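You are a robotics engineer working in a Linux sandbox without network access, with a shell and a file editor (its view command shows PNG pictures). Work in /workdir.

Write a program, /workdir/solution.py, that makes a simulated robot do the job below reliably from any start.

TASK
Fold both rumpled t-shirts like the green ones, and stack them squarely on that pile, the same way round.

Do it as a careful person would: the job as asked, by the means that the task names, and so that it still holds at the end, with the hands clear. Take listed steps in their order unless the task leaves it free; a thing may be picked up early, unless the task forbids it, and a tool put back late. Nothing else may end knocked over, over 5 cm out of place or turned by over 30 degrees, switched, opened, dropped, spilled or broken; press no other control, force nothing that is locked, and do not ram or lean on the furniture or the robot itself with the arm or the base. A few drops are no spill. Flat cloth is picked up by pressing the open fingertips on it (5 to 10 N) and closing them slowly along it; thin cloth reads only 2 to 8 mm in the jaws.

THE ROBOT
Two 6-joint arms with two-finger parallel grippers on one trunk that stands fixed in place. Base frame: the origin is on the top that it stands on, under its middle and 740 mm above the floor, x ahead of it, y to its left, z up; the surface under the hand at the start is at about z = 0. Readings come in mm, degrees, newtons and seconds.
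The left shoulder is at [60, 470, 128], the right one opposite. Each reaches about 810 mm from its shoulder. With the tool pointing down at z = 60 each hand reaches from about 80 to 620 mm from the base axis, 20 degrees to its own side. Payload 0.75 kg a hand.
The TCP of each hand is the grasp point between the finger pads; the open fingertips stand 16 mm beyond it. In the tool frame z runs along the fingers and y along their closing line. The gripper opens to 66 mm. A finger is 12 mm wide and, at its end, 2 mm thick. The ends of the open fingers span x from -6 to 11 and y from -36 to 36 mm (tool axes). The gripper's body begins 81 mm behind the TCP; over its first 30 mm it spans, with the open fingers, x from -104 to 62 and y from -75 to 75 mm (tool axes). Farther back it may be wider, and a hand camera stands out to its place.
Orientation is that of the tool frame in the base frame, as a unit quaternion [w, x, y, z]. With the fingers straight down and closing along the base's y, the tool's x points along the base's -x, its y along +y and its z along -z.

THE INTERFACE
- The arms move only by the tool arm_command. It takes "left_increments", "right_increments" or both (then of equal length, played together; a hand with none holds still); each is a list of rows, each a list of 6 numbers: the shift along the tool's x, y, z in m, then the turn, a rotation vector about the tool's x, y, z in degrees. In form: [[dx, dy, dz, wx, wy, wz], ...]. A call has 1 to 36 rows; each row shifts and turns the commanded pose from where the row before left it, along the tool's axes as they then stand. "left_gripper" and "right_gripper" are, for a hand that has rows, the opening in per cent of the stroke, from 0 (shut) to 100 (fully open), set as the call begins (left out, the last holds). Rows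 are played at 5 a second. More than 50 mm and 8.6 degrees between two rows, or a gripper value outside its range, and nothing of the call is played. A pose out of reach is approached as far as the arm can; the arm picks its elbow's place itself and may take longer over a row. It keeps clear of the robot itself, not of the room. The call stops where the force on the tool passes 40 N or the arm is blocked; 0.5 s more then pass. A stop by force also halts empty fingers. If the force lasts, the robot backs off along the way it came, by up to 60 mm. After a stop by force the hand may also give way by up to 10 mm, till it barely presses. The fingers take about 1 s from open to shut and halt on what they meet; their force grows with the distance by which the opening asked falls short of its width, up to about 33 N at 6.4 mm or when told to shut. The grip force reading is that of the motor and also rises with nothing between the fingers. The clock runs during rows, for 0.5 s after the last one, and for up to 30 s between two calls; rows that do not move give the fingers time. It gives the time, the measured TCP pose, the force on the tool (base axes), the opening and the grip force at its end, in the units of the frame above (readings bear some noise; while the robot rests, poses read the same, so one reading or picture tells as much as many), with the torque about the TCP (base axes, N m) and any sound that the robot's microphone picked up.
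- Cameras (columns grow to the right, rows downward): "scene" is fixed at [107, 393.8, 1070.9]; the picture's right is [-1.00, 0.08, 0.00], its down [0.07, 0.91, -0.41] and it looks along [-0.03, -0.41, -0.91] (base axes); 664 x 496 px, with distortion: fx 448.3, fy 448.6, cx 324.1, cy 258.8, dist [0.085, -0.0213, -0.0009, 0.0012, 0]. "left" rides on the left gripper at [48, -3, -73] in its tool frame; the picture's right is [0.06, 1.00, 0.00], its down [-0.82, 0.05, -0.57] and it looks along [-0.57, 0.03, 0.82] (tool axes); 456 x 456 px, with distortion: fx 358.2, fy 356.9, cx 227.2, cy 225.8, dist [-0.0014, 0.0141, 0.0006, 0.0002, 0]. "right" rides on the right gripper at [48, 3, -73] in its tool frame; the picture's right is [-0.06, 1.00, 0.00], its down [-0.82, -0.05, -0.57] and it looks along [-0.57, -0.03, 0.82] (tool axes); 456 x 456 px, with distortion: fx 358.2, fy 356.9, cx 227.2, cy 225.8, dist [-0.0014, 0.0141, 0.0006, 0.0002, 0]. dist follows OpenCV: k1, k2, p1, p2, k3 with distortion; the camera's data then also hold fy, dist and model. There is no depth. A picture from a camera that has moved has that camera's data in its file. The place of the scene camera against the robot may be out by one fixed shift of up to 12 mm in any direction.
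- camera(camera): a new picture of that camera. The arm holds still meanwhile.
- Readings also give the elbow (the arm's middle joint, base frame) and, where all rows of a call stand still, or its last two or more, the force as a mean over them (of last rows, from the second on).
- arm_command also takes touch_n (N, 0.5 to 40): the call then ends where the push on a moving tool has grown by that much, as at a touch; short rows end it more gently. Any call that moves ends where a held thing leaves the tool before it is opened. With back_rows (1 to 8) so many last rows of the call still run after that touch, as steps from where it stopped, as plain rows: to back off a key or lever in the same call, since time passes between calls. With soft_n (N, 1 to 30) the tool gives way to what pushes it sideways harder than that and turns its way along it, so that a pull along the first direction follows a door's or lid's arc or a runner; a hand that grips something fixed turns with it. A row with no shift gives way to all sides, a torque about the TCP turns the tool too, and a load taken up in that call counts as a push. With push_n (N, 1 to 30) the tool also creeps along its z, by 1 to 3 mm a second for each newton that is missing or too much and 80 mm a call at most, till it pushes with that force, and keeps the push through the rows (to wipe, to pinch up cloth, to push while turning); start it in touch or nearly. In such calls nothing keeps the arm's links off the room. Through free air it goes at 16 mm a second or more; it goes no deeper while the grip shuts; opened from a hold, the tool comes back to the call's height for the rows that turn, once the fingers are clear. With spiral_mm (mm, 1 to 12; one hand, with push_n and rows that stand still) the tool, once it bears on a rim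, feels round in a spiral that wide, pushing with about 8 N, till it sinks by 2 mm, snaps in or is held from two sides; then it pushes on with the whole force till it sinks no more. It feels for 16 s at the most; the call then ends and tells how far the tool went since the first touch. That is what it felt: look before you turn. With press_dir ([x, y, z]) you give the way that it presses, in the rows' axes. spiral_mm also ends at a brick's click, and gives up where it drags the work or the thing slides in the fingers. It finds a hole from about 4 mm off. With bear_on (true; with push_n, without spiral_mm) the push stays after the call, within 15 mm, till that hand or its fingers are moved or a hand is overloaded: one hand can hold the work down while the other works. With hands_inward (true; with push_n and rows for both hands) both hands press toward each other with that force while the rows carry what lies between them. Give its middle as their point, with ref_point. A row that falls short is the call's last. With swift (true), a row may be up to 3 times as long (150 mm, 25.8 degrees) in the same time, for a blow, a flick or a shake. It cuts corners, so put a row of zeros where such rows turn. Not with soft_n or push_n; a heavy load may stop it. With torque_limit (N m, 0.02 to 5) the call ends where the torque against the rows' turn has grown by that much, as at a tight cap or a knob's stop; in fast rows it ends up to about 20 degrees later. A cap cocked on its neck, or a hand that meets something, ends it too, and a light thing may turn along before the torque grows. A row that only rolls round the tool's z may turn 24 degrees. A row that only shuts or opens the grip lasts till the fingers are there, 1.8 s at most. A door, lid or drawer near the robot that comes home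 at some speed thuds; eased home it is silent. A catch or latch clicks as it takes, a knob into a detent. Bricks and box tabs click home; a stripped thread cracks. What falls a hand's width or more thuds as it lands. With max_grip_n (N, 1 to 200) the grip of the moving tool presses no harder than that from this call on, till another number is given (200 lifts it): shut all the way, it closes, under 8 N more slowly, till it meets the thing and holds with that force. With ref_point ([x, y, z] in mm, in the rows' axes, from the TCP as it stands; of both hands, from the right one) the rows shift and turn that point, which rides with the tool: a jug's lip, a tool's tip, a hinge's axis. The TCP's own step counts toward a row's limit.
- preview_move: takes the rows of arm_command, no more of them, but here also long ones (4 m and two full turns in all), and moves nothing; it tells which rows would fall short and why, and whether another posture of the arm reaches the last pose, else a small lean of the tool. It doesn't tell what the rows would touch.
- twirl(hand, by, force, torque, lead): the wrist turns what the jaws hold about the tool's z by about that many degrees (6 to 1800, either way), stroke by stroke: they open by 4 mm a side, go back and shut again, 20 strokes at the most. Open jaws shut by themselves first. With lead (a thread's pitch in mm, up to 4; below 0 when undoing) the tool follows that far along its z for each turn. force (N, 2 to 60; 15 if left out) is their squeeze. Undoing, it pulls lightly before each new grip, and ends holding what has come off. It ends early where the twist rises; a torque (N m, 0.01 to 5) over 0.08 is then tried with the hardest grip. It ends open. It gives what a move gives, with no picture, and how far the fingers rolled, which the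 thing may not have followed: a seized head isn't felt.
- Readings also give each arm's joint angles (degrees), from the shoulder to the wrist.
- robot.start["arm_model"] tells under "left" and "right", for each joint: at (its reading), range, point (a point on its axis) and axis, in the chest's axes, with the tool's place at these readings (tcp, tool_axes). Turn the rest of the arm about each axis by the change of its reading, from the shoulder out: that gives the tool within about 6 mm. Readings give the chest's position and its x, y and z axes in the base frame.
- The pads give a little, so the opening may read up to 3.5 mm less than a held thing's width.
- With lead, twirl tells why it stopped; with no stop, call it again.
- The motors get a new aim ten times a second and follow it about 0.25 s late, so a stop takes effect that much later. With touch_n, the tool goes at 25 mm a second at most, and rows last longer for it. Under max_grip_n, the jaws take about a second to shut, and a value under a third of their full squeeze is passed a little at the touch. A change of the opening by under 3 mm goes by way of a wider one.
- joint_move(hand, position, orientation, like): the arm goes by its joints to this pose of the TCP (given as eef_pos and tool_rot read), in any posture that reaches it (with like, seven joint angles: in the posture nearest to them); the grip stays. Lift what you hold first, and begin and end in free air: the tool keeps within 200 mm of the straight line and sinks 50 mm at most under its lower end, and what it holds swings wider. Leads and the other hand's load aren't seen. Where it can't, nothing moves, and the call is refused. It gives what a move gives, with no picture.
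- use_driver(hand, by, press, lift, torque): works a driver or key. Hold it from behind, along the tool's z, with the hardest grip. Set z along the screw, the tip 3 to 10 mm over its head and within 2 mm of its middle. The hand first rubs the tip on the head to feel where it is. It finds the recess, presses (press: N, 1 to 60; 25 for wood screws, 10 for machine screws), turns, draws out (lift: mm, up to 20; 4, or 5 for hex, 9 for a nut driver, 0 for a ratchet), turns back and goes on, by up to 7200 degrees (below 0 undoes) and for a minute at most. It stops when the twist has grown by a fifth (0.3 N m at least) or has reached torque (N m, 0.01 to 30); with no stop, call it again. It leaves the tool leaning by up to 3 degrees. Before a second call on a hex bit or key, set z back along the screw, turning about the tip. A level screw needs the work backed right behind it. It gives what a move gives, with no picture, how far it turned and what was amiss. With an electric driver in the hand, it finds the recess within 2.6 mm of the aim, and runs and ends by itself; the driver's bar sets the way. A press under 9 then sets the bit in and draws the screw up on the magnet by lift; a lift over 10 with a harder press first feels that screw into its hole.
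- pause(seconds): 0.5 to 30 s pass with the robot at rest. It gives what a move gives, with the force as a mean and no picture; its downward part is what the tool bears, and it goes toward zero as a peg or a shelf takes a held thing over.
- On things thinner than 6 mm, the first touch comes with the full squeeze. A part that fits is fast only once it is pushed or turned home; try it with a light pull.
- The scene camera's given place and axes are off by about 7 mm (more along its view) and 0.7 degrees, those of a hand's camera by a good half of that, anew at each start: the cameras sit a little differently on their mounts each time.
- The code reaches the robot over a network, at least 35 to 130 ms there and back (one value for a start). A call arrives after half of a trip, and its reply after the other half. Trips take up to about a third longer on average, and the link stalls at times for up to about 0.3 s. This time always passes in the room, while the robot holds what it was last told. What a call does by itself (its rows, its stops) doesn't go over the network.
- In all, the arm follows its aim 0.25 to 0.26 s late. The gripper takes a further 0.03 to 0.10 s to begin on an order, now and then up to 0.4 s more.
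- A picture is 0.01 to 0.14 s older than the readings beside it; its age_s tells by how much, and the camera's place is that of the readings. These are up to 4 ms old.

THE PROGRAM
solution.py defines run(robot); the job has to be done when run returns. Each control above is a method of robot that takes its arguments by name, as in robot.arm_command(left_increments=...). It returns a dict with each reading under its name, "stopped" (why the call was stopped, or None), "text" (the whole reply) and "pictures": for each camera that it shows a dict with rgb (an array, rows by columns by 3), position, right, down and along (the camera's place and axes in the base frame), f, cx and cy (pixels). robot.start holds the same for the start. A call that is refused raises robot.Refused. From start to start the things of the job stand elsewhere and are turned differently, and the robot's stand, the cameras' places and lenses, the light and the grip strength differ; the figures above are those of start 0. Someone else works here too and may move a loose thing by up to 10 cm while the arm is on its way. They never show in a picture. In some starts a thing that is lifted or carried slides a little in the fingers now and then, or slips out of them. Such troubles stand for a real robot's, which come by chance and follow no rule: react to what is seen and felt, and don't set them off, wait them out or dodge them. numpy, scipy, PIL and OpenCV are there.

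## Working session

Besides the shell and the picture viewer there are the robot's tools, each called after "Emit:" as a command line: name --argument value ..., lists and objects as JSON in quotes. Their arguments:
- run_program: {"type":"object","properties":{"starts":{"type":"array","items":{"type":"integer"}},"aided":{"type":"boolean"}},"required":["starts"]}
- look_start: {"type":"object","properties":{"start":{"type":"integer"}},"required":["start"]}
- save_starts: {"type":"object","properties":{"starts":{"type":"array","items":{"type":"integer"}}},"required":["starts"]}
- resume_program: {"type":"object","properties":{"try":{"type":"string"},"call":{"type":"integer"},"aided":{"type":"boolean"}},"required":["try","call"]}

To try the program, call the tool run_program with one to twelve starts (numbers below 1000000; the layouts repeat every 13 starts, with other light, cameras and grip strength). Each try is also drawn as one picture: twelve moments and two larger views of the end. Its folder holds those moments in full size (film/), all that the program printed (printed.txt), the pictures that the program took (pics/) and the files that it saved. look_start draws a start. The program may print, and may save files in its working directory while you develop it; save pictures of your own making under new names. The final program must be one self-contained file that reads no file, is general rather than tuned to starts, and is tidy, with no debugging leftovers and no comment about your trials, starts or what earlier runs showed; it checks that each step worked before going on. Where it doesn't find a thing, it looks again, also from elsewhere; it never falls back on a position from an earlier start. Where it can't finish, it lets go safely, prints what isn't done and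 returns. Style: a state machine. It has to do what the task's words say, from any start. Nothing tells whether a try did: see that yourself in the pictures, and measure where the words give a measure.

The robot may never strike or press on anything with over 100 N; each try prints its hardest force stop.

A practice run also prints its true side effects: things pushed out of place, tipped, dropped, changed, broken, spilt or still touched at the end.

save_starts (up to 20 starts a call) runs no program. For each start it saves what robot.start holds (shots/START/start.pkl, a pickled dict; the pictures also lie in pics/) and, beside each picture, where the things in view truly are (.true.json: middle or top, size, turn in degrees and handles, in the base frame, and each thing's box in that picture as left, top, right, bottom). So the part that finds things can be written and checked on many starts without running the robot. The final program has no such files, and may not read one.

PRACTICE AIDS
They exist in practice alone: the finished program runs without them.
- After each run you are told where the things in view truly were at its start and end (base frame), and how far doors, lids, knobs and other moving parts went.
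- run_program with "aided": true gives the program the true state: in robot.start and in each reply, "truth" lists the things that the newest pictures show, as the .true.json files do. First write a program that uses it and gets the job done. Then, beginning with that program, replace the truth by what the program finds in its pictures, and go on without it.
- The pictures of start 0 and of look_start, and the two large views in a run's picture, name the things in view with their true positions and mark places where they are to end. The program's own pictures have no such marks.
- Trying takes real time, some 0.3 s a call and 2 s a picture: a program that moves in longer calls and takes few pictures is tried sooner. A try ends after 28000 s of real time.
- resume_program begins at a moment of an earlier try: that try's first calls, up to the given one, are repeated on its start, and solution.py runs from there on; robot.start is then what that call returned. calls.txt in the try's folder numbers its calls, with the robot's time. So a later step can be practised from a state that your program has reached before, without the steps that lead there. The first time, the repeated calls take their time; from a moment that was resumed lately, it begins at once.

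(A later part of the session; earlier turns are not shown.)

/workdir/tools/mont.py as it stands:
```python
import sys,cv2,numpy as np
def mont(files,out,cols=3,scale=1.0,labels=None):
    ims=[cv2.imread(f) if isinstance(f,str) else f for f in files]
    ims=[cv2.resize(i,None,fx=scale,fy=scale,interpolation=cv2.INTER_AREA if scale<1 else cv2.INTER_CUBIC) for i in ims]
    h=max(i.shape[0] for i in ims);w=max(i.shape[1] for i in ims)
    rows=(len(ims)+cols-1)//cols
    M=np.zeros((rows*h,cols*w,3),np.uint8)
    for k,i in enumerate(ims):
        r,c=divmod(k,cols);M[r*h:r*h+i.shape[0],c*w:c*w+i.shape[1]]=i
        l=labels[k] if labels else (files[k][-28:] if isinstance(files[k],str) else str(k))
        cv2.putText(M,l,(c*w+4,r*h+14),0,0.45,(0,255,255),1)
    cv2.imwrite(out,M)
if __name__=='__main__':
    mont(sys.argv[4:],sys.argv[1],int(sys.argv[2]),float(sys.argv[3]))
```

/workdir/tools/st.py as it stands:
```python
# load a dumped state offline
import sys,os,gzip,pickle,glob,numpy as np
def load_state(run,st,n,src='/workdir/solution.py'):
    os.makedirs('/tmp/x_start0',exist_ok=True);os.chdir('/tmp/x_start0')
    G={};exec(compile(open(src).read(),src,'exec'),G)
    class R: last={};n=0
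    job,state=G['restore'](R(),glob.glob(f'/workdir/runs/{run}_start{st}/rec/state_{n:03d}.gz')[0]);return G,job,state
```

```bash
cd /workdir; cat src/d_shape.py; cat tools/ed.py
```

```text
# ---------------------------------------------------------------- the shape of a t-shirt
# The pattern has x from the hem to the neck and y to the side, in mm.

HEM, ARMPIT, CUFF_LOW, CUFF_TOP = (0, 144), (232, 144), (226, 188), (306, 230)
SHOULDER, NECK, NAPE, CHEST = (349, 126), (385, 50), (373, 0), (268, 0)
PRINT_RADIUS = 40.0
HALF_PATTERN = np.array([HEM, ARMPIT, CUFF_LOW, CUFF_TOP, SHOULDER, NECK], float)
PATTERN = np.vstack([HALF_PATTERN, NAPE, HALF_PATTERN[::-1] * [1, -1]])
COARSE = 3


def both_sides(point):
    return np.array([point, point], float) * [[1, 1], [1, -1]]


def evenly(polygon, step):
    closed = np.vstack([polygon, polygon[:1]])
    along = np.r_[0, np.cumsum(np.linalg.norm(np.diff(closed, axis=0), axis=1))]
    at = np.linspace(0, along[-1], int(along[-1] / step), endpoint=False)
    return np.c_[np.interp(at, along, closed[:, 0]), np.interp(at, along, closed[:, 1])]


def filled(polygons, shape=MAP_XY.shape[:2], corner=MAP_CORNER, cell=CELL):
    mask = np.zeros(shape, np.uint8)
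    for polygon in polygons:
        cv2.fillPoly(mask, [np.round((polygon - corner)[:, ::-1] / cell * 16).astype(np.int32)], 1, shift=4)
    return mask > 0


class Lie:
    """How a shirt lies: the pattern, doubled over along one line.

    The values are the line's middle and heading on the table, the same in the pattern,
    and the share of its extent that the cloth keeps on either side of the line and along it.
    """

    RIM = evenly(PATTERN, 12.0)

    def __init__(self, values, score=0.0):
        self.values, self.score = np.array(values, float), score

    def from_line(self, points):
        return turned(np.asarray(points) - self.values[3:5], -self.values[5])

    def on_table(self, local):
        depth = np.abs(local[..., 1]) * np.where(local[..., 1] > 0, *self.values[6:8])
        kept = 1 - (1 - self.values[8]) * np.exp(-depth / 200)
        return self.values[:2] + turned(np.stack([local[..., 0] * kept, depth], axis=-1), self.values[2])

    def place(self, points):
        return self.on_table(self.from_line(points))

    def parts(self):
        local = self.from_line(self.RIM)
        return [self.on_table(local[side]) for side in (local[:, 1] > 0, local[:, 1] <= 0) if side.sum() > 2]


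def climb(score, values, steps):
    """Raises the score by changing one value at a time."""
    best = score(values)
    for scale in (1.0, 0.5, 0.25):
        for _ in range(6):
            before = best
            for step in np.vstack([np.diag(steps), -np.diag(steps)]) * scale:
                trial = score(values + step)
                if trial > best:
                    values, best = values + step, trial
            if best < before + 0.001:
                break
    return values, best


def find_lies(sight):
    """The ways of lying that explain the outline and the print best, the best first."""
    line = outline(sight.cloth)
    low, high = cell_of(line.min(axis=0) - 160), cell_of(line.max(axis=0) + 160)
    window = (slice(low[0], high[0], COARSE), slice(low[1], high[1], COARSE))
    cloth = sight.cloth[window]
    # Tips of cloth and notches between them tell the most.
    share = ndimage.gaussian_filter(cloth.astype(float), 25 / (COARSE * CELL))
    gain = np.where(cloth, 1 + 12 * (1 - share) ** 3, -(0.8 + 12 * share ** 3) * np.where(sight.free[window], 1, 0.3))
    gain /= gain[cloth].sum()
    printed = MAP_XY[sight.printed][::8]
    usual = np.array([0.93, 0.93, 0.88])

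    def score(values):
        lie = Lie(values)
        total = gain[filled(lie.parts(), cloth.shape, MAP_XY[low[0], low[1]], COARSE * CELL)].sum()
        if len(printed):
            beyond = np.linalg.norm(printed - lie.place(CHEST), axis=1) - PRINT_RADIUS
            total -= min(0.2, np.mean(np.maximum(beyond, 0) ** 2) / 110.0 ** 2)
        return total - 0.5 * np.sum((values[6:] - usual) ** 2) - 2 * np.sum(np.maximum(values[6:] - 1, 0))

    hull = cv2.approxPolyDP(cv2.convexHull(line.astype(np.float32)), 20, True)[:, 0]
    guesses = []
    for a, b in sorted(zip(hull, np.roll(hull, -1, axis=0)), key=lambda edge: -norm(edge[1] - edge[0]))[:2]:
        for angle in range(0, 181, 10):
            local = turned(Lie.RIM, -angle)
            options = []
            for level in np.arange(local[:, 1].min() + 3, local[:, 1].max() + 10, 20.0):
                cut = local[np.abs(local[:, 1] - level) < 16, 0]
                middle = turned([(cut.min() + cut.max()) / 2, level], angle)
                options.append(np.r_[(a + b) / 2, heading(b - a), middle, angle, usual])
            guesses.append(max(options, key=score))
    steps = [14, 14, 4, 14, 14, 5, 0.07, 0.07, 0.05]
    lies = [Lie(*climb(score, values, steps)) for values in sorted(guesses, key=score, reverse=True)[:24]]
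    return sorted(lies, key=lambda lie: -lie.score)


class Frame:
    """Axes on the table."""

    def __init__(self, origin, angle):
        self.origin, self.angle = np.asarray(origin, float), wrap(angle)
        self.ahead, self.aside = towards(angle), towards(angle + 90)

    def place(self, points):
        return self.origin + turned(points, self.angle)

    def local(self, points):
        return turned(np.asarray(points) - self.origin, -self.angle)


def fit_open(sight):
    """The frame in which the pattern lies best on the cloth, and the share by which the two overlap."""
    cloth = sight.cloth
    beyond = CELL * (ndimage.distance_transform_edt(~cloth) - ndimage.distance_transform_edt(cloth))
    weights = np.where(np.abs(Lie.RIM[:, 1]) > HEM[1] + 5, 0.3, 1.0)

    def misfit(values):
        cells = (Frame(values[:2], values[2]).place(Lie.RIM * values[3:]) - MAP_CORNER) / CELL
        return np.r_[weights * ndimage.map_coordinates(beyond, cells.T, order=1, mode="nearest"), 100 * (values[3:] - 1)]

    fits = []
    for angle in range(0, 360, 45):
        start = np.r_[MAP_XY[cloth].mean(axis=0) - 0.52 * NECK[0] * towards(angle), angle, 1, 1]
        values = optimize.least_squares(misfit, start, loss="soft_l1", f_scale=8, x_scale=[1, 1, 0.3, 0.005, 0.005],
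                                        bounds=([-np.inf] * 3 + [0.85, 0.85], [np.inf] * 3 + [1.1, 1.1])).x
        frame = Frame(values[:2], values[2])
        pattern = filled([frame.place(PATTERN)])
        fits.append((frame, area(pattern & cloth) / area(pattern | cloth)))
    return max(fits, key=lambda fit: fit[1])


def side_frame(sight, frame, side):
    """The frame of an open shirt, made exact by the seam on one side and the hem next to it."""
    def edge(middle, size):
        line = frame.local(outline(sight.cloth))
        part = line[np.all(np.abs(line - middle) < size, axis=1)]
        if len(part) < 10:
            raise Setback("the shirt does not lie where it was spread")
        return part

    along_seam = (115, side * 200), (85, 140)
    frame = Frame(frame.origin, frame.angle + np.degrees(np.polyfit(*edge(*along_seam).T, 1)[0]))
    seam = np.median(edge(*along_seam)[:, 1])
    hem = np.median(edge((-20, seam - side * 45), (100, 30))[:, 0])
    return Frame(frame.place((hem, seam - side * HEM[1])), frame.angle)


class Block:
    """The rectangle that a folded shirt fills, with its length along about the given heading."""

    def __init__(self, mask, angle):
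        line = outline(mask)

        def beyond(values):
            return np.max(np.abs(Frame(values[:2], values[2]).local(line)) - values[3:] / 2, axis=1)

        angle += wrap(cv2.minAreaRect(line.astype(np.float32))[2] - angle, 90.0)
        start = np.r_[MAP_XY[mask].mean(axis=0), angle, np.ptp(turned(line, -angle), axis=0) - 10]
        values = optimize.least_squares(beyond, start, loss="soft_l1", f_scale=3).x
        self.frame = Frame(values[:2], values[2])
        self.size = values[3:] + CELL
        self.sticks_out = float(beyond(values).max())
        self.full = area(mask & filled([self.corners()])) / np.prod(self.size)

    def corners(self):
        return self.frame.place(np.array([[1, 1], [-1, 1], [-1, -1], [1, -1]]) * self.size / 2)


def reach(points, axis, at, sign=1):
    """How far the points go along one axis, toward this sign, where they cross the given value on the other."""
    if not len(points):
        raise Setback("there is no cloth where it should be")
    off = np.abs(points[:, 1 - axis] - at)
    return sign * float(np.max(sign * points[off < off.min() + 4, axis]))


class Pile:
    """The folded green shirts and what has been laid on them, as the hand next to them sees them from above.

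    Block is the outline of the green ones in that view; offsets takes a place in it to each arm's readings.
    The cloth of the topmost colour is widest at the height rim, and ends at the height top.
    """

    SHIRT_HEIGHT = 27.0

    def __init__(self, hand, block, offset, top):
        self.hand, self.block, self.rim, self.top = hand, block, 5.0, top
        self.offsets = dict.fromkeys(HANDS, offset)
        self.top_colour, self.top_block = GREEN, block

    def frame(self):
        return Frame(self.block.frame.origin + self.offsets[self.hand], self.block.frame.angle)

    def corners(self):
        return self.block.corners() + self.offsets[self.hand]

    def distance(self, points):
        beyond = np.c_[np.abs(self.frame().local(points[:, :2])) - self.block.size / 2, points[:, 2] - self.top - 10]
        return np.linalg.norm(np.maximum(beyond, 0), axis=1)

    def follow(self, top_block):
        """Takes the whole pile to have moved as its top shirt has."""
        old, new, frame = self.top_block.frame, top_block.frame, self.block.frame
        turn = wrap(new.angle - old.angle)
        if (norm(new.origin - old.origin) > 10 or abs(turn) > 4) and norm(top_block.size - self.top_block.size) < 15:
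            self.top_block = top_block
            self.block.frame = Frame(new.place(old.local(frame.origin)), frame.angle + turn)

    def add(self, colour, block):
        self.top_colour, self.top_block = colour, block
        self.rim, self.top = self.top + 13, self.top + self.SHIRT_HEIGHT

def sub(path, a, b):
    path='/workdir/src/'+path; s=open(path).read(); assert s.count(a)==1,(path,a,s.count(a)); open(path,'w').write(s.replace(a,b))
def between(path, a, b, new):
    path='/workdir/src/'+path; s=open(path).read(); i=s.index(a); j=s.index(b,i) if b else len(s); open(path,'w').write(s[:i]+new+s[j:])
```

```bash
cd /workdir; cat src/c_vision.py; cat tools/meas.py
```

```text
# ---------------------------------------------------------------- the cameras
# Pictures are laid onto a map of the table: rows run along x, columns along y.

CELL = 2.0
MAP_CORNER = np.array([-260.0, -720.0])
MAP_XY = MAP_CORNER + CELL * np.moveaxis(np.mgrid[:440, :670], 0, -1)
PRINT_HUE, PILE_HUE = -53.0, -130.0
GREEN = 0.3 * towards(PILE_HUE)


def cell_of(xy):
    return np.clip(np.round((np.asarray(xy) - MAP_CORNER) / CELL).astype(int), 0, np.array(MAP_XY.shape[:2]) - 1)


def read_map(values, xy):
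    cells = cell_of(xy)
    return values[cells[..., 0], cells[..., 1]]


def disc(radius):
    size = 2 * int(round(radius / CELL)) + 1
    return cv2.getStructuringElement(cv2.MORPH_ELLIPSE, (size, size))


def morph(mask, operation, radius):
    return cv2.morphologyEx(mask.astype(np.uint8), operation, disc(radius)) > 0


def area(mask):
    return float(mask.sum()) * CELL ** 2


def blobs(mask, least_area):
    """The connected parts of a map, largest first."""
    _, labels, stats, _ = cv2.connectedComponentsWithStats(mask.astype(np.uint8))
    order = 1 + np.argsort(-stats[1:, cv2.CC_STAT_AREA])
    return [labels == k for k in order if stats[k, cv2.CC_STAT_AREA] * CELL ** 2 >= least_area]


def outline(mask):
    contours, _ = cv2.findContours(mask.astype(np.uint8), cv2.RETR_EXTERNAL, cv2.CHAIN_APPROX_NONE)
    if not contours:
        raise Setback("there is no cloth where it should be")
    return MAP_CORNER + CELL * max(contours, key=cv2.contourArea)[:, 0, ::-1]


def deepest(mask):
    """The place that lies farthest inside a map's cloth."""
    return MAP_XY.reshape(-1, 2)[np.argmax(ndimage.distance_transform_edt(mask))]


class View:
    """A picture, with its colours told against the grey of the table."""

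    def __init__(self, picture, shift=0.0):
        self.picture = picture
        self.position = np.array(picture["position"], float) + shift
        self.axes = np.array([picture["right"], picture["down"], picture["along"]], float)
        self.focal = np.array([picture["f"], picture.get("fy", picture["f"])])
        self.centre = np.array([picture["cx"], picture["cy"]])
        self.rgb = cv2.GaussianBlur(np.asarray(picture["rgb"], np.float32), (0, 0), 0.7)
        logs = np.log(self.rgb + 4)
        self.chroma = logs[..., [0, 2]] - logs[..., [1]]
        self.light = self.rgb.max(axis=2)
        plain = (np.linalg.norm(self.chroma, axis=2) < 0.22) & (self.light > 60)
        if plain.sum() > 500:
            plain &= self.light >= np.percentile(self.light[plain], 60)
            self.chroma -= np.median(self.chroma[plain], axis=0)
            self.light /= np.median(self.light[plain])
        else:
            self.light /= np.percentile(self.light, 95)

    def pixels(self, points):
        x, y, z = np.moveaxis((points - self.position) @ self.axes.T, -1, 0)
        x, y = x / np.maximum(z, 1e-3), y / np.maximum(z, 1e-3)
        k1, k2, p1, p2, k3 = self.picture.get("dist", np.zeros(5))
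        x, y = np.clip(x, -1.3, 1.3), np.clip(y, -1.1, 1.1)
        r2 = x * x + y * y
        gain = 1 + r2 * (k1 + r2 * (k2 + r2 * k3))
        bent = np.stack([x * gain + 2 * p1 * x * y + p2 * (r2 + 2 * x * x),
                         y * gain + 2 * p2 * x * y + p1 * (r2 + 2 * y * y)], axis=-1)
        return bent * self.focal + self.centre

    def mapped(self, image, z):
        uv = self.pixels(np.dstack([MAP_XY, np.full(MAP_XY.shape[:2], z)])).astype(np.float32)
        return cv2.remap(np.asarray(image, np.float32), uv[..., 0], uv[..., 1], cv2.INTER_LINEAR)

    def coloured(self, hue, least, spread=22.0):
        along, aside = self.chroma @ towards(hue), np.abs(self.chroma @ towards(hue + 90))
        return (along > least) & (aside < along * np.tan(np.radians(spread))) & (self.light > 0.17)

    def print_centre(self, colour, z):
        """The middle of the round print on cloth of this colour, from as much of its rim as shows; or None."""
        printed = ndimage.binary_fill_holes(self.sight(colour, z).printed)
        if area(printed) < 2500:
            return None
        rim = outline(printed)
        rim = rim[read_map(morph(self.mapped(self.cloth(colour), z) > 0.5, cv2.MORPH_DILATE, 10), rim)]
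        start = np.r_[MAP_XY[printed].mean(axis=0), np.sqrt(area(printed) / np.pi)]
        return optimize.least_squares(lambda v: np.r_[np.linalg.norm(rim - v[:2], axis=1) - v[2], 0.1 * (v - start)],
                                      start, loss="soft_l1").x[:2]

    def cloth(self, colour):
        return self.coloured(heading(colour), 0.45 * norm(colour))

    def sight(self, colour, z):
        """Maps, at the height z, of the cloth of this colour, of its print, and of what is surely not that cloth."""
        orange = self.coloured(PRINT_HUE, 0.5, 12.0)
        cloth = self.cloth(colour)
        free = ~cloth & (self.light > 0.4)
        cloth, orange, free = np.moveaxis(self.mapped(np.dstack([cloth, orange, free]), z) > 0.5, -1, 0)
        parts = blobs(morph(cloth, cv2.MORPH_OPEN, 2), 300)
        parts = [part for part in parts if morph(part, cv2.MORPH_ERODE, 6).any()]
        cloth = np.any(parts, axis=0) if parts else np.zeros_like(cloth)
        near = morph(cloth, cv2.MORPH_DILATE, 14)
        printed = np.zeros_like(cloth)
        for spot in blobs(orange, 40):
            if (spot & near).any():
                printed |= spot
        cloth |= morph(cloth | printed, cv2.MORPH_CLOSE, 14) & morph(printed, cv2.MORPH_DILATE, 30)
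        return Sight(ndimage.binary_fill_holes(cloth), printed, free)


class Sight:
    """Where a shirt shows on the map of the table."""

    def __init__(self, cloth, printed, free):
        self.cloth, self.printed, self.free = cloth, printed, free & ~cloth
        self.signed = self.cloth.astype(np.float32) - self.free
        self.face_up = area(printed) > 500

    def main_part(self):
        cloth = (blobs(self.cloth, 0) or [self.cloth])[0]
        return Sight(cloth, self.printed & cloth, self.free)

    def hidden_share(self, ignored=False):
        """How much of the outline may be the edge of something in the way."""
        if area(self.cloth) < 3000:
            return 1.0
        unknown = morph(~(self.cloth | self.free | ignored), cv2.MORPH_OPEN, 8)
        return float(np.mean(read_map(morph(unknown, cv2.MORPH_DILATE, 6), outline(self.cloth))))

    def has_moved_since(self, before):
        near = morph(before.cloth, cv2.MORPH_DILATE, 60)
        return area(morph(self.cloth & before.free & near, cv2.MORPH_OPEN, 6)) > 1200

    def patched(self, where, other, shift):
        """This sight, with one part of it taken from another that lies off by the shift."""
        def patch(name):
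            return np.where(where, ndimage.shift(getattr(other, name), -shift / CELL, order=0), getattr(self, name))
        return Sight(patch("cloth"), patch("printed"), patch("free"))


def mount_error(arms, hand, picture):
    """Where the hand's camera truly sits against its given place (tool axes), from the open fingertips that it sees."""
    view, axes = View(picture), arms.axes(hand)
    half = arms.opening(hand) / 2 + 0.2
    corners = arms.tips(hand) + np.array([[6.0, -half, 0.0], [6.0, half, 0.0]]) @ axes.T
    seen = []
    for (u, v), inward in zip(view.pixels(corners).astype(int) - 45, (1, -1)):
        window = view.light[v:v + 91, u:u + 91]
        dark, bright = np.percentile(window, [5, 70])
        rows, columns = np.nonzero(blobs(window < dark + 0.3 * (bright - dark), 0)[0])
        best = np.argmax(0.6 * inward * columns - rows)
        seen.append([u + columns[best], v + rows[best]])

    def misfit(error):
        return np.r_[(view.pixels(corners - axes @ error) - seen).ravel() / 2.0, error / 3.0]

    return optimize.least_squares(misfit, np.zeros(3)).x


def match(near, far, spot, guess, leeway, radius=40.0):
    """The shift that takes the sight from afar onto the one from near by, round a spot of the near one.

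    Also gives the share of that neighbourhood in which the two then agree.
    """
    size, slack = int(2 * radius / CELL), 30
    row, column = (np.asarray(spot) - MAP_CORNER) / CELL
    centre = (np.asarray(spot) - guess - MAP_CORNER) / CELL
    wide = cv2.getRectSubPix(far.signed, (2 * (size + slack) + 1,) * 2, (float(centre[1]), float(centre[0])))
    steps = CELL * np.moveaxis(np.mgrid[-slack:slack + 1, -slack:slack + 1], 0, -1)
    weight = np.exp(-0.5 * ((CELL * np.mgrid[-size:size + 1, -size:size + 1]) ** 2).sum(0) / radius ** 2)
    results = []
    for turn in (-6.0, -3.0, 0.0, 3.0, 6.0):
        warp = cv2.getRotationMatrix2D((float(column), float(row)), turn, 1.0)
        warp[:, 2] += [size - column, size - row]
        patch = (cv2.warpAffine(near.signed, warp, weight.shape) * weight).astype(np.float32)
        agree = cv2.matchTemplate(wide, patch, cv2.TM_CCORR) / max(np.abs(patch).sum(), 1.0)
        score = agree - 0.01 * (steps ** 2).sum(-1) / leeway ** 2 - 0.0002 * turn ** 2
        best = np.unravel_index(np.argmax(score), score.shape)
        results.append((score[best], guess - steps[best], (1 + agree[best]) / 2))
    return max(results, key=lambda r: r[0])[1:]


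class Eyes:
    """Takes pictures, and learns how far each arm's readings lie from the scene camera's map."""

    def __init__(self, robot, arms):
        self.robot, self.arms = robot, arms
        self.mount = {h: mount_error(arms, h, robot.start["pictures"][h]) for h in HANDS}
        self.offsets = []
        scene = View(robot.start["pictures"]["scene"])
        self.scene_camera = scene.position
        self.off_scene = morph(scene.mapped(np.ones_like(scene.light), 0.0) < 0.5, cv2.MORPH_DILATE, 10)

    def view(self, camera):
        picture = self.robot.camera(camera=camera)["pictures"][camera]
        return View(picture, self.arms.axes(camera) @ self.mount[camera] if camera in HANDS else 0.0)

    def offset(self, hand, xy):
        """What to add to a place on the map to get this arm there, and how unsure that is."""
        def likeness(a, b):
            near = np.exp(-0.5 * norm(a[1] - b[1]) ** 2 / 500.0 ** 2)
            return near * (15.0 ** 2 + (a[0] == b[0]) * 10.0 ** 2)

        query = (hand, np.asarray(xy[:2], float))
        if not self.offsets:
            return np.zeros(2), np.sqrt(likeness(query, query))
        among = np.array([[likeness(a, b) for b in self.offsets] for a in self.offsets])
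        toward = np.array([likeness(query, a) for a in self.offsets])
        weights = np.linalg.solve(among + np.diag([a[3] ** 2 for a in self.offsets]), toward)
        return weights @ [a[2] for a in self.offsets], np.sqrt(likeness(query, query) - weights @ toward)

    def for_arm(self, hand, xy):
        return np.asarray(xy[:2], float) + self.offset(hand, xy)[0]

    def for_map(self, hand, xy):
        return np.asarray(xy[:2], float) - self.offset(hand, xy)[0]

    def on_map(self, xy):
        """Where a place that is given from the robot's base lies on the map."""
        return np.mean([self.for_map(h, xy) for h in HANDS], axis=0)

    def learn(self, hand, xy, offset, doubt):
        self.offsets.append((hand, np.array(xy[:2], float), np.array(offset, float), doubt))


def find_colours(view):
    """The colours of the rumpled shirts: large, strongly coloured patches that are not the green pile."""
    strong = (np.linalg.norm(view.chroma, axis=2) > 0.3) & (view.light > 0.4)
    strong &= ~view.coloured(PILE_HUE, 0.1) & ~view.coloured(PRINT_HUE, 0.1, 15.0)
    chroma = view.mapped(view.chroma, 20.0)
    patches = blobs(morph(view.mapped(strong, 20.0) > 0.5, cv2.MORPH_OPEN, 8), 3000)
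    colours = []
    for patch in patches:
        colour = np.median(chroma[patch], axis=0)
        if all(abs(wrap(heading(colour) - heading(c))) > 25 for c in colours):
            colours.append(colour)
    return colours


def corners_of(sight, size=30.0):
    """Tips of the outline that point into free table: (place, inward direction, share of cloth round it)."""
    if not sight.cloth.any():
        return []
    kernel = disc(size).astype(np.float32) / disc(size).sum()
    line = outline(sight.cloth)
    share = 1 - read_map(cv2.filter2D(sight.free.astype(np.float32), -1, kernel), line)
    share = ndimage.gaussian_filter1d(share, 1.5, mode="wrap")
    points = MAP_XY[sight.cloth]
    found = []
    for k in np.nonzero((share == ndimage.minimum_filter1d(share, 21, mode="wrap")) & (share < 0.45))[0]:
        round_it = points[np.linalg.norm(points - line[k], axis=1) < 1.3 * size]
        found.append((line[k], unit(round_it.mean(axis=0) - line[k]), float(share[k])))
    return found

# meas.py RUN [only]: stacked shirts against the green ones, rectified from the left hand's view
import sys;sys.path.insert(0,'/workdir/tools')
from st import *
from mont import mont
import re,cv2
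run=sys.argv[1];only=eval(sys.argv[2]) if len(sys.argv)>2 else None;ims=[];lab=[]
for d in sorted(glob.glob(f'/workdir/runs/{run}_*'),key=lambda d:int(d.split('start')[-1].split('_')[0])):
    st=int(d.split('start')[-1].split('_')[0]);last=0;first=True;cur=None
    if only and st not in only: continue
    for l in open(d+'/log.txt'):
        m=re.search(r'#(\d+) ',l)
        if m: last=int(m[1])
        if 'STATE' in l: cur=l.split()[-1];sn=last
        if cur=='measure_pile' and 'push_n' in l: cur='x'
        if cur=='measure_pile' and 'pic left' in l: gn=last
        if '] stacked' in l:
            G,job,_=load_state(run,st,sn,d+'/solution.py');pile=job.pile
            def view(n):
                r=pickle.load(open(f'{d}/rec/{n:03d}_left.pkl','rb'));job.arms.reading=r
                return G['View'](r['pictures']['left'],job.arms.axes('left')@job.eyes.mount['left']),r
            def meas(n,col,z,name):
                v,r=view(n);s=v.sight(col,z).main_part();fr=pile.block.frame
                loc=fr.local(G['MAP_XY'][s.cloth]);b=G['Block'](s.cloth,fr.angle);own=b.frame.local(G['MAP_XY'][s.cloth])
                pr=v.sight(col,z+12).main_part().printed;pl=b.frame.local(G['MAP_XY'][pr])
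                rect=cv2.minAreaRect(loc.astype(np.float32))[1]
                t=[x for x in r.get('truth') or [] if 'corners' in x and x['centre'][1]>200 and x['centre'][2]>40];tr=''
                if t and name!='green':
                    x=max(t,key=lambda x:x['centre'][2]);I=lambda p:np.round(p).astype(int).tolist()
                    tr=f"| true {I(x['centre'])} top {x['top_z']:.0f} neck {I(x['neck'])} hemx {x['own_corners'][0][0]:.0f} {x['own_corners'][1][0]:.0f} open {x['lies_open']}"
                print(st,n,name,'block',b.size.round(),'ptp',(np.ptp(own,axis=0)+2).round(),'lo',loc.min(0).round(),'hi',loc.max(0).round(),'fill %.2f'%(G['area'](s.cloth)/np.prod(np.array(rect)+2)),'ang %.0f'%G['wrap'](b.frame.angle-fr.angle),'out %.0f'%b.sticks_out,'print',int(G['area'](pr)),pl.mean(0).round(),tr,l.split(']]')[-1].strip()[:22] if name!='green' else '')
                if name!='green':
                    u,w=np.mgrid[130:-130:-0.82,130:-130:-0.82];P=np.dstack([fr.place(np.dstack([u,w])),np.full(u.shape,z)]);uv=v.pixels(P).astype(np.float32)
                    im=cv2.remap(r['pictures']['left']['rgb'][:,:,::-1].copy(),uv[...,0],uv[...,1],cv2.INTER_CUBIC)
                    a,c=((130-pile.block.size/2)/0.82).astype(int),((130+pile.block.size/2)/0.82).astype(int)
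                    cv2.rectangle(im,(a[1],a[0]),(c[1],c[0]),(0,0,255),1);ims.append(im);lab.append(f's{st} #{n}'+(' X' if ' not ' in l else ''))
            if first and os.environ.get('GREEN'): meas(gn,G['GREEN'],pile.top-12,'green')
            first=False
            meas(last,job.shirt.colour,pile.top+15,'b' if pile.top<50 else 'y')
mont(ims,'/workdir/pics/m1.png',6,1,lab)
```

View /workdir/pics/m1.png

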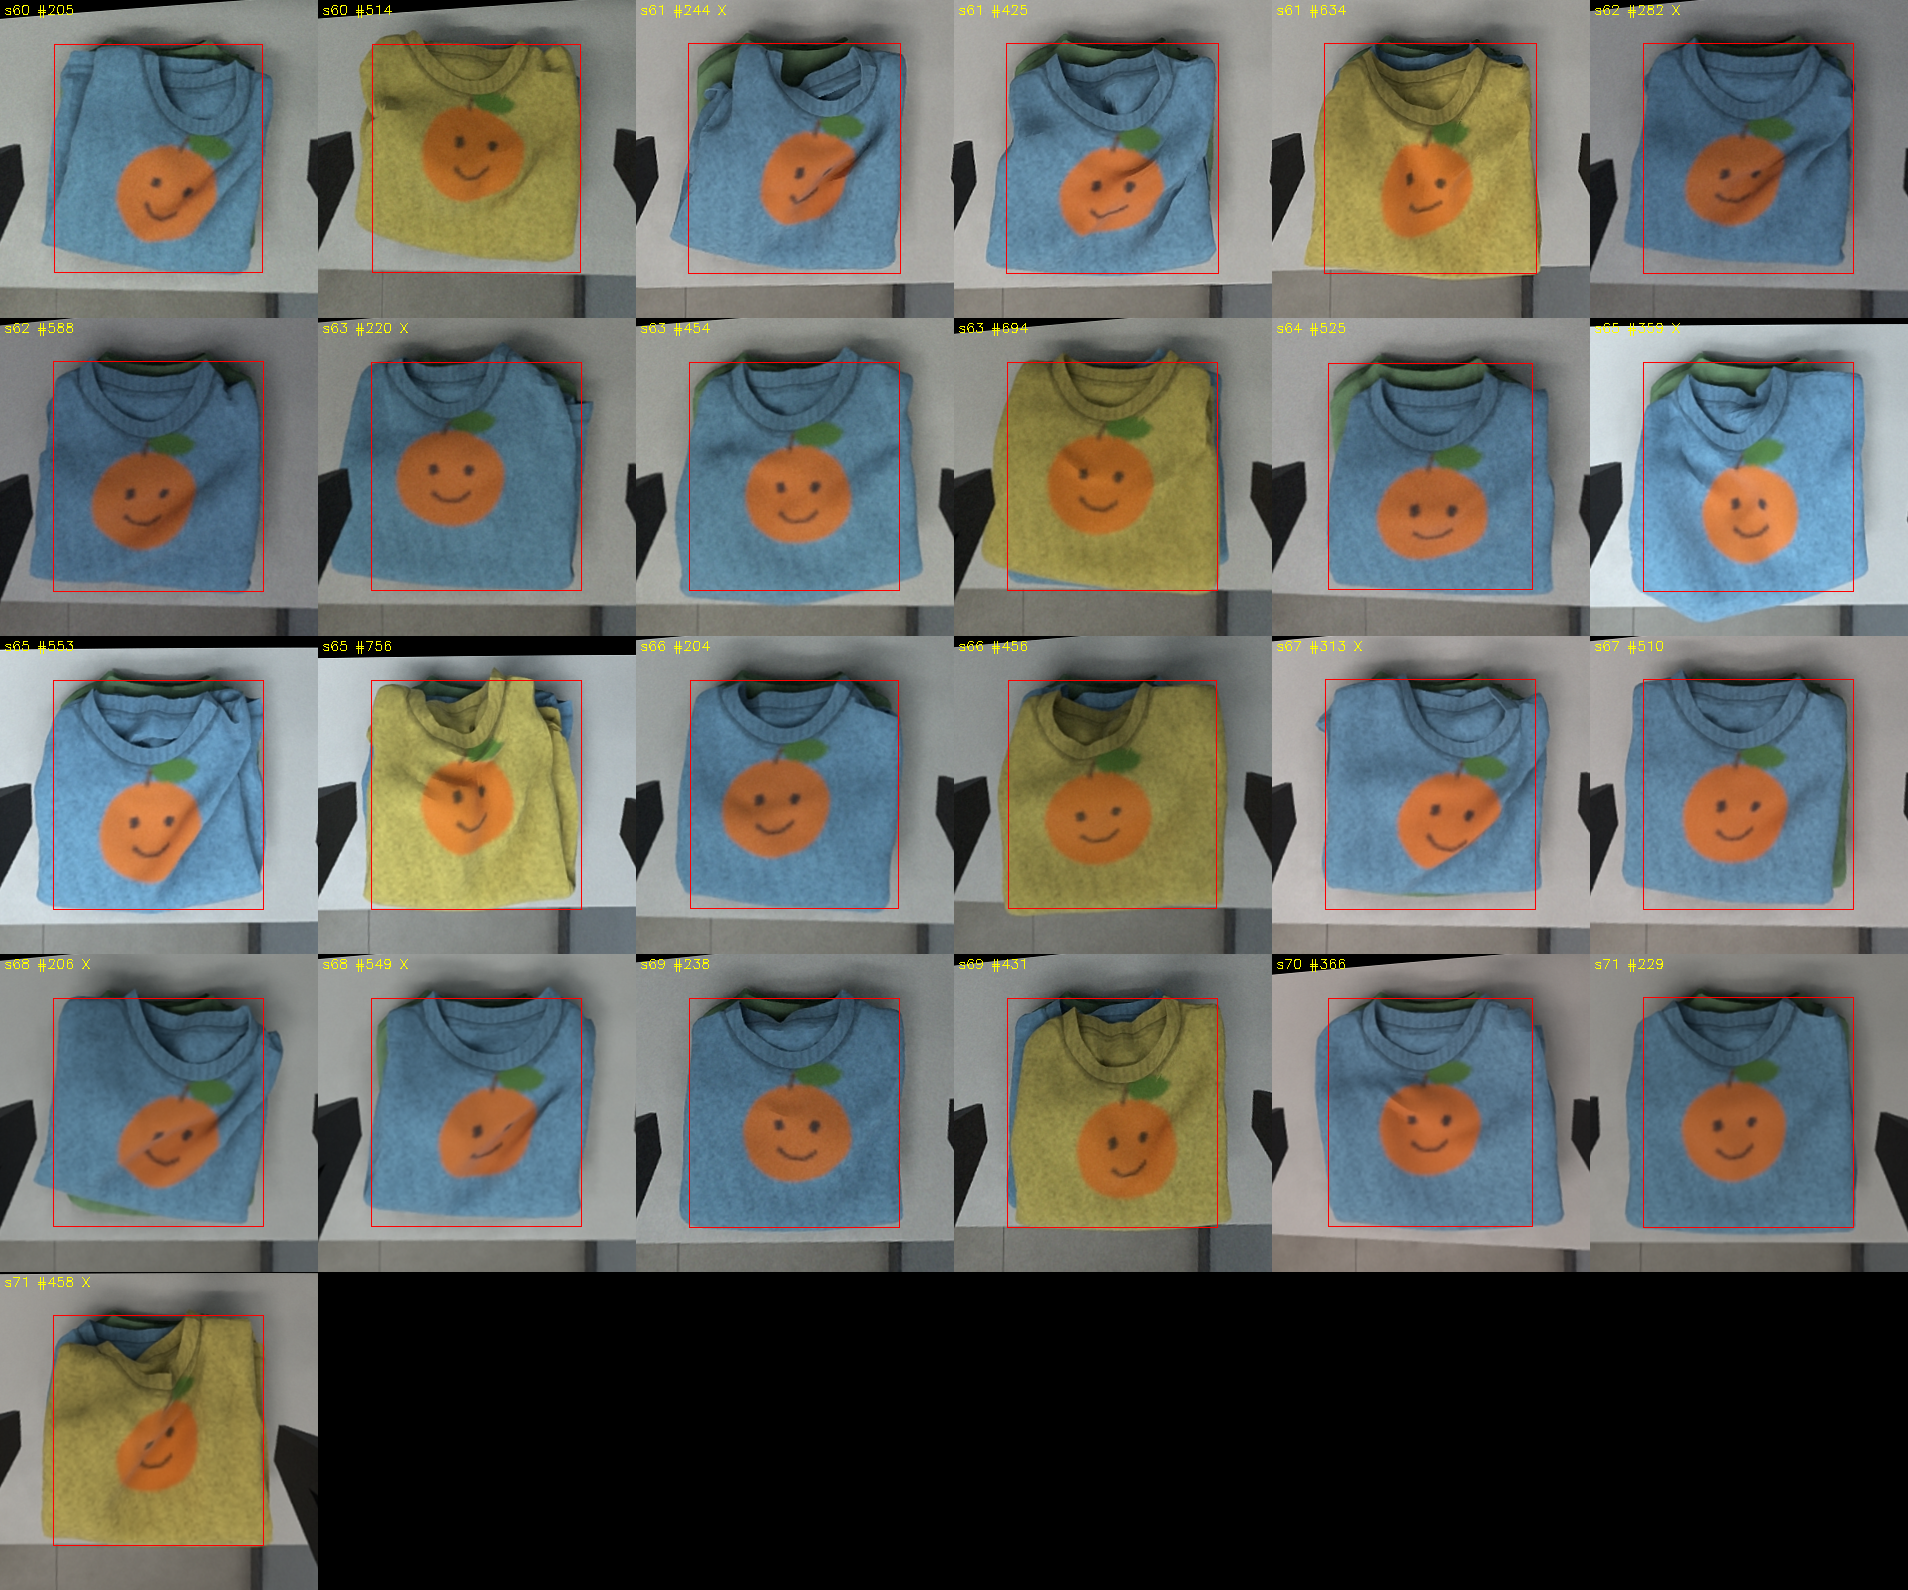

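```bash
cd /workdir; GREEN=1 python3 tools/meas.py 020 2>&1 | cut -c1-200; cat /tmp/m3.py | head -60; ls runs/020_start60
```

```text
60 7 green block [187. 170.] ptp [199. 177.] lo [-97. -87.] hi [101.  87.] fill 0.89 ang 0 out 8 print 4860 [-16.  -2.]  
60 205 b block [173. 172.] ptp [181. 177.] lo [-94. -93.] hi [93. 94.] fill 0.92 ang -8 out 5 print 3776 [-23.  -9.]  None
60 514 y block [172. 178.] ptp [183. 188.] lo [-83. -85.] hi [105.  98.] fill 0.88 ang -4 out 8 print 4608 [-2. -1.]  None
61 5 green block [188. 173.] ptp [202. 178.] lo [-96. -87.] hi [104.  89.] fill 0.90 ang 0 out 11 print 4912 [-18.  -4.]  
61 244 b block [170. 173.] ptp [186. 186.] lo [-90. -91.] hi [ 94. 100.] fill 0.83 ang -4 out 12 print 2848 [-7. -8.]  is not folded square
61 425 b block [175. 174.] ptp [189. 190.] lo [-96. -84.] hi [ 90. 104.] fill 0.83 ang -2 out 11 print 3272 [-15.  -5.]  None
61 634 y block [174. 180.] ptp [191. 194.] lo [-98. -90.] hi [ 90. 102.] fill 0.84 ang -1 out 14 print 4136 [-13.  -0.]  None
62 7 green block [188. 172.] ptp [199. 178.] lo [-96. -88.] hi [101.  88.] fill 0.90 ang 0 out 8 print 4924 [-17.  -1.]  
62 282 b block [169. 174.] ptp [183. 182.] lo [-87. -86.] hi [ 99. 101.] fill 0.88 ang -5 out 11 print 3096 [-16.   7.]  is not the size of the
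62 588 b block [175. 178.] ptp [190. 185.] lo [-95. -83.] hi [ 97. 104.] fill 0.88 ang -5 out 13 print 3800 [-13.   4.]  None
63 5 green block [187. 172.] ptp [201. 179.] lo [-97. -88.] hi [103.  89.] fill 0.89 ang 0 out 10 print 4820 [-18.  -3.]  
63 220 b block [181. 193.] ptp [205. 207.] lo [-92. -94.] hi [110. 122.] fill 0.83 ang -5 out 21 print 4284 [-1. 10.]  does not lie squarely 
63 454 b block [189. 192.] ptp [210. 202.] lo [-105. -103.] hi [106.  98.] fill 0.83 ang 3 out 15 print 4352 [-7. -1.]  None
63 694 y block [181. 184.] ptp [199. 197.] lo [-96. -88.] hi [102. 106.] fill 0.84 ang -4 out 14 print 5044 [-6.  4.]  None
64 7 green block [186. 168.] ptp [198. 175.] lo [-95. -85.] hi [101.  88.] fill 0.89 ang -0 out 9 print 4624 [-19.   0.]  
64 525 b block [168. 179.] ptp [182. 187.] lo [ -96. -101.] hi [84. 85.] fill 0.88 ang -1 out 12 print 3984 [-16.   8.]  None
65 5 green block [188. 172.] ptp [202. 179.] lo [-97. -88.] hi [103.  89.] fill 0.88 ang -0 out 10 print 4820 [-18.  -4.]  
65 359 b block [187. 188.] ptp [207. 199.] lo [-118.  -97.] hi [89. 98.] fill 0.83 ang 2 out 11 print 3536 [-14.  -0.]  is not folded square
65 553 b block [174. 183.] ptp [186. 191.] lo [-97. -87.] hi [ 88. 102.] fill 0.88 ang 1 out 6 print 3932 [-20.   2.]  None
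65 756 y block [177. 168.] ptp [198. 177.] lo [-95. -82.] hi [102.  92.] fill 0.84 ang 1 out 16 print 4176 [-4.  3.]  None
66 7 green block [187. 171.] ptp [199. 178.] lo [-95. -87.] hi [102.  89.] fill 0.89 ang 0 out 10 print 4824 [-18.  -1.]  
66 204 b block [175. 177.] ptp [194. 182.] lo [-96. -88.] hi [96. 97.] fill 0.87 ang -5 out 16 print 4228 [-5. 10.]  None
66 456 y block [177. 183.] ptp [188. 189.] lo [-99. -93.] hi [92. 94.] fill 0.89 ang 2 out 9 print 4784 [-10.  12.]  None
67 7 green block [189. 172.] ptp [201. 178.] lo [-97. -88.] hi [102.  89.] fill 0.90 ang 0 out 8 print 4948 [-17.  -2.]  
67 313 b block [168. 178.] ptp [181. 191.] lo [-81. -96.] hi [99. 93.] fill 0.86 ang -3 out 10 print 3412 [-18.  -9.]  is not the size of the
67 510 b block [176. 175.] ptp [188. 181.] lo [-89. -80.] hi [101. 102.] fill 0.90 ang -5 out 9 print 4104 [-15.  -2.]  None
68 5 green block [187. 173.] ptp [202. 179.] lo [-96. -88.] hi [104.  89.] fill 0.89 ang 0 out 11 print 4876 [-18.  -3.]  
68 206 b block [168. 176.] ptp [184. 186.] lo [ -90. -100.] hi [100. 100.] fill 0.87 ang -10 out 12 print 3044 [-21. -13.]  does not lie squarely 
68 549 b block [175. 172.] ptp [195. 181.] lo [-86. -96.] hi [102.  92.] fill 0.85 ang -5 out 17 print 2928 [-13.  -5.]  is not folded square
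69 7 green block [188. 173.] ptp [201. 178.] lo [-97. -88.] hi [103.  88.] fill 0.89 ang 0 out 10 print 4916 [-17.  -3.]  
69 238 b block [181. 177.] ptp [200. 184.] lo [-97. -90.] hi [101.  94.] fill 0.87 ang -1 out 16 print 4292 [-8. -3.]  None
69 431 y block [177. 172.] ptp [193. 180.] lo [-96. -97.] hi [95. 82.] fill 0.88 ang 1 out 13 print 4904 [-20.  -4.]  None
70 7 green block [187. 168.] ptp [199. 174.] lo [-96. -85.] hi [100.  87.] fill 0.89 ang 0 out 8 print 4792 [-16.   0.]  
70 366 b block [180. 190.] ptp [195. 198.] lo [ -97. -108.] hi [96. 95.] fill 0.87 ang 4 out 11 print 3804 [-4.  7.]  None
71 5 green block [188. 173.] ptp [201. 178.] lo [-97. -88.] hi [102.  88.] fill 0.90 ang -0 out 9 print 4948 [-17.  -3.]  
71 229 b block [182. 184.] ptp [195. 190.] lo [-99. -87.] hi [ 94. 100.] fill 0.90 ang -0 out 10 print 4220 [-5.  5.]  None
71 458 y block [170. 181.] ptp [197. 190.] lo [-95. -93.] hi [98. 95.] fill 0.83 ang 2 out 22 print 3384 [-4. -3.]  is not folded square
import sys;sys.path.insert(0,'/workdir/tools')
from mock import *
G,r,J,go=setup(7,13)
fs=sorted(glob.glob('/workdir/runs/007_start7/rec/*scene.pkl'));r.load(fs[0])
for s in 'survey measure_pile next_shirt'.split(): go(s)
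J.pile.block=G['Block'](G['filled']([np.array([[256,208],[444,208],[444,380],[256,380]])]),180);J.pile.offsets={h:np.zeros(2) for h in ("left","right")};J.pile.top=float(sys.argv[1]) if len(sys.argv)>1 else 36;J.flaw=lambda *a,**k:None;J.pile.top_block=J.pile.block;J.pile.follow=lambda b:0
B=G['Frame']((222,-197),85)
for F in (G['Frame']((440,-47),182),G['Frame']((65,-55),0),B):
  for up in (0,1):
    r.load(fs[0]);r.draw(F.place(G['PATTERN']),(150,140,40));J.shirt.colour=J.waiting[0].colour;go('assess')
    if up: J.sight.face_up=True
    go('spread');os.system('grep "] pinch " log.txt|tail -1')
F=B
r.load(fs[0]);r.draw(F.place(G['PATTERN']),(150,140,40));go('assess');go('fold_side')
r.load(fs[0]);r.draw(F.place(np.maximum(G['PATTERN'],[-9,-88])),(150,140,40));go('fold_side')
S=np.array([[0,90],[365,90],[385,50],[385,-50],[365,-90],[0,-90]])
r.load(fs[0]);r.draw(F.place(S),(150,140,40));go('swing_strip')
r.load(fs[0]);r.draw(J.shirt.frame.place(S-[190,0]),(150,140,40));go('fold_in_half')
r.load(fs[0]);r.draw(J.shirt.frame.place([[-150,88],[42,88],[42,-88],[-150,-88]]),(150,140,40));go('aim_at_pile');go('stack')
J.shirt.colour=G['GREEN'];go('check_stack')
J.setbacks.append((J.stack,G['Setback']('x')));J.arms.stay(['left'],jaws={'left':0});go('recover')
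print(len(list(J.hands.hand_views())))
go('finish')
calls.txt
film
film.png
lags.txt
log.txt
pics
printed.txt
rec
solution.py
```

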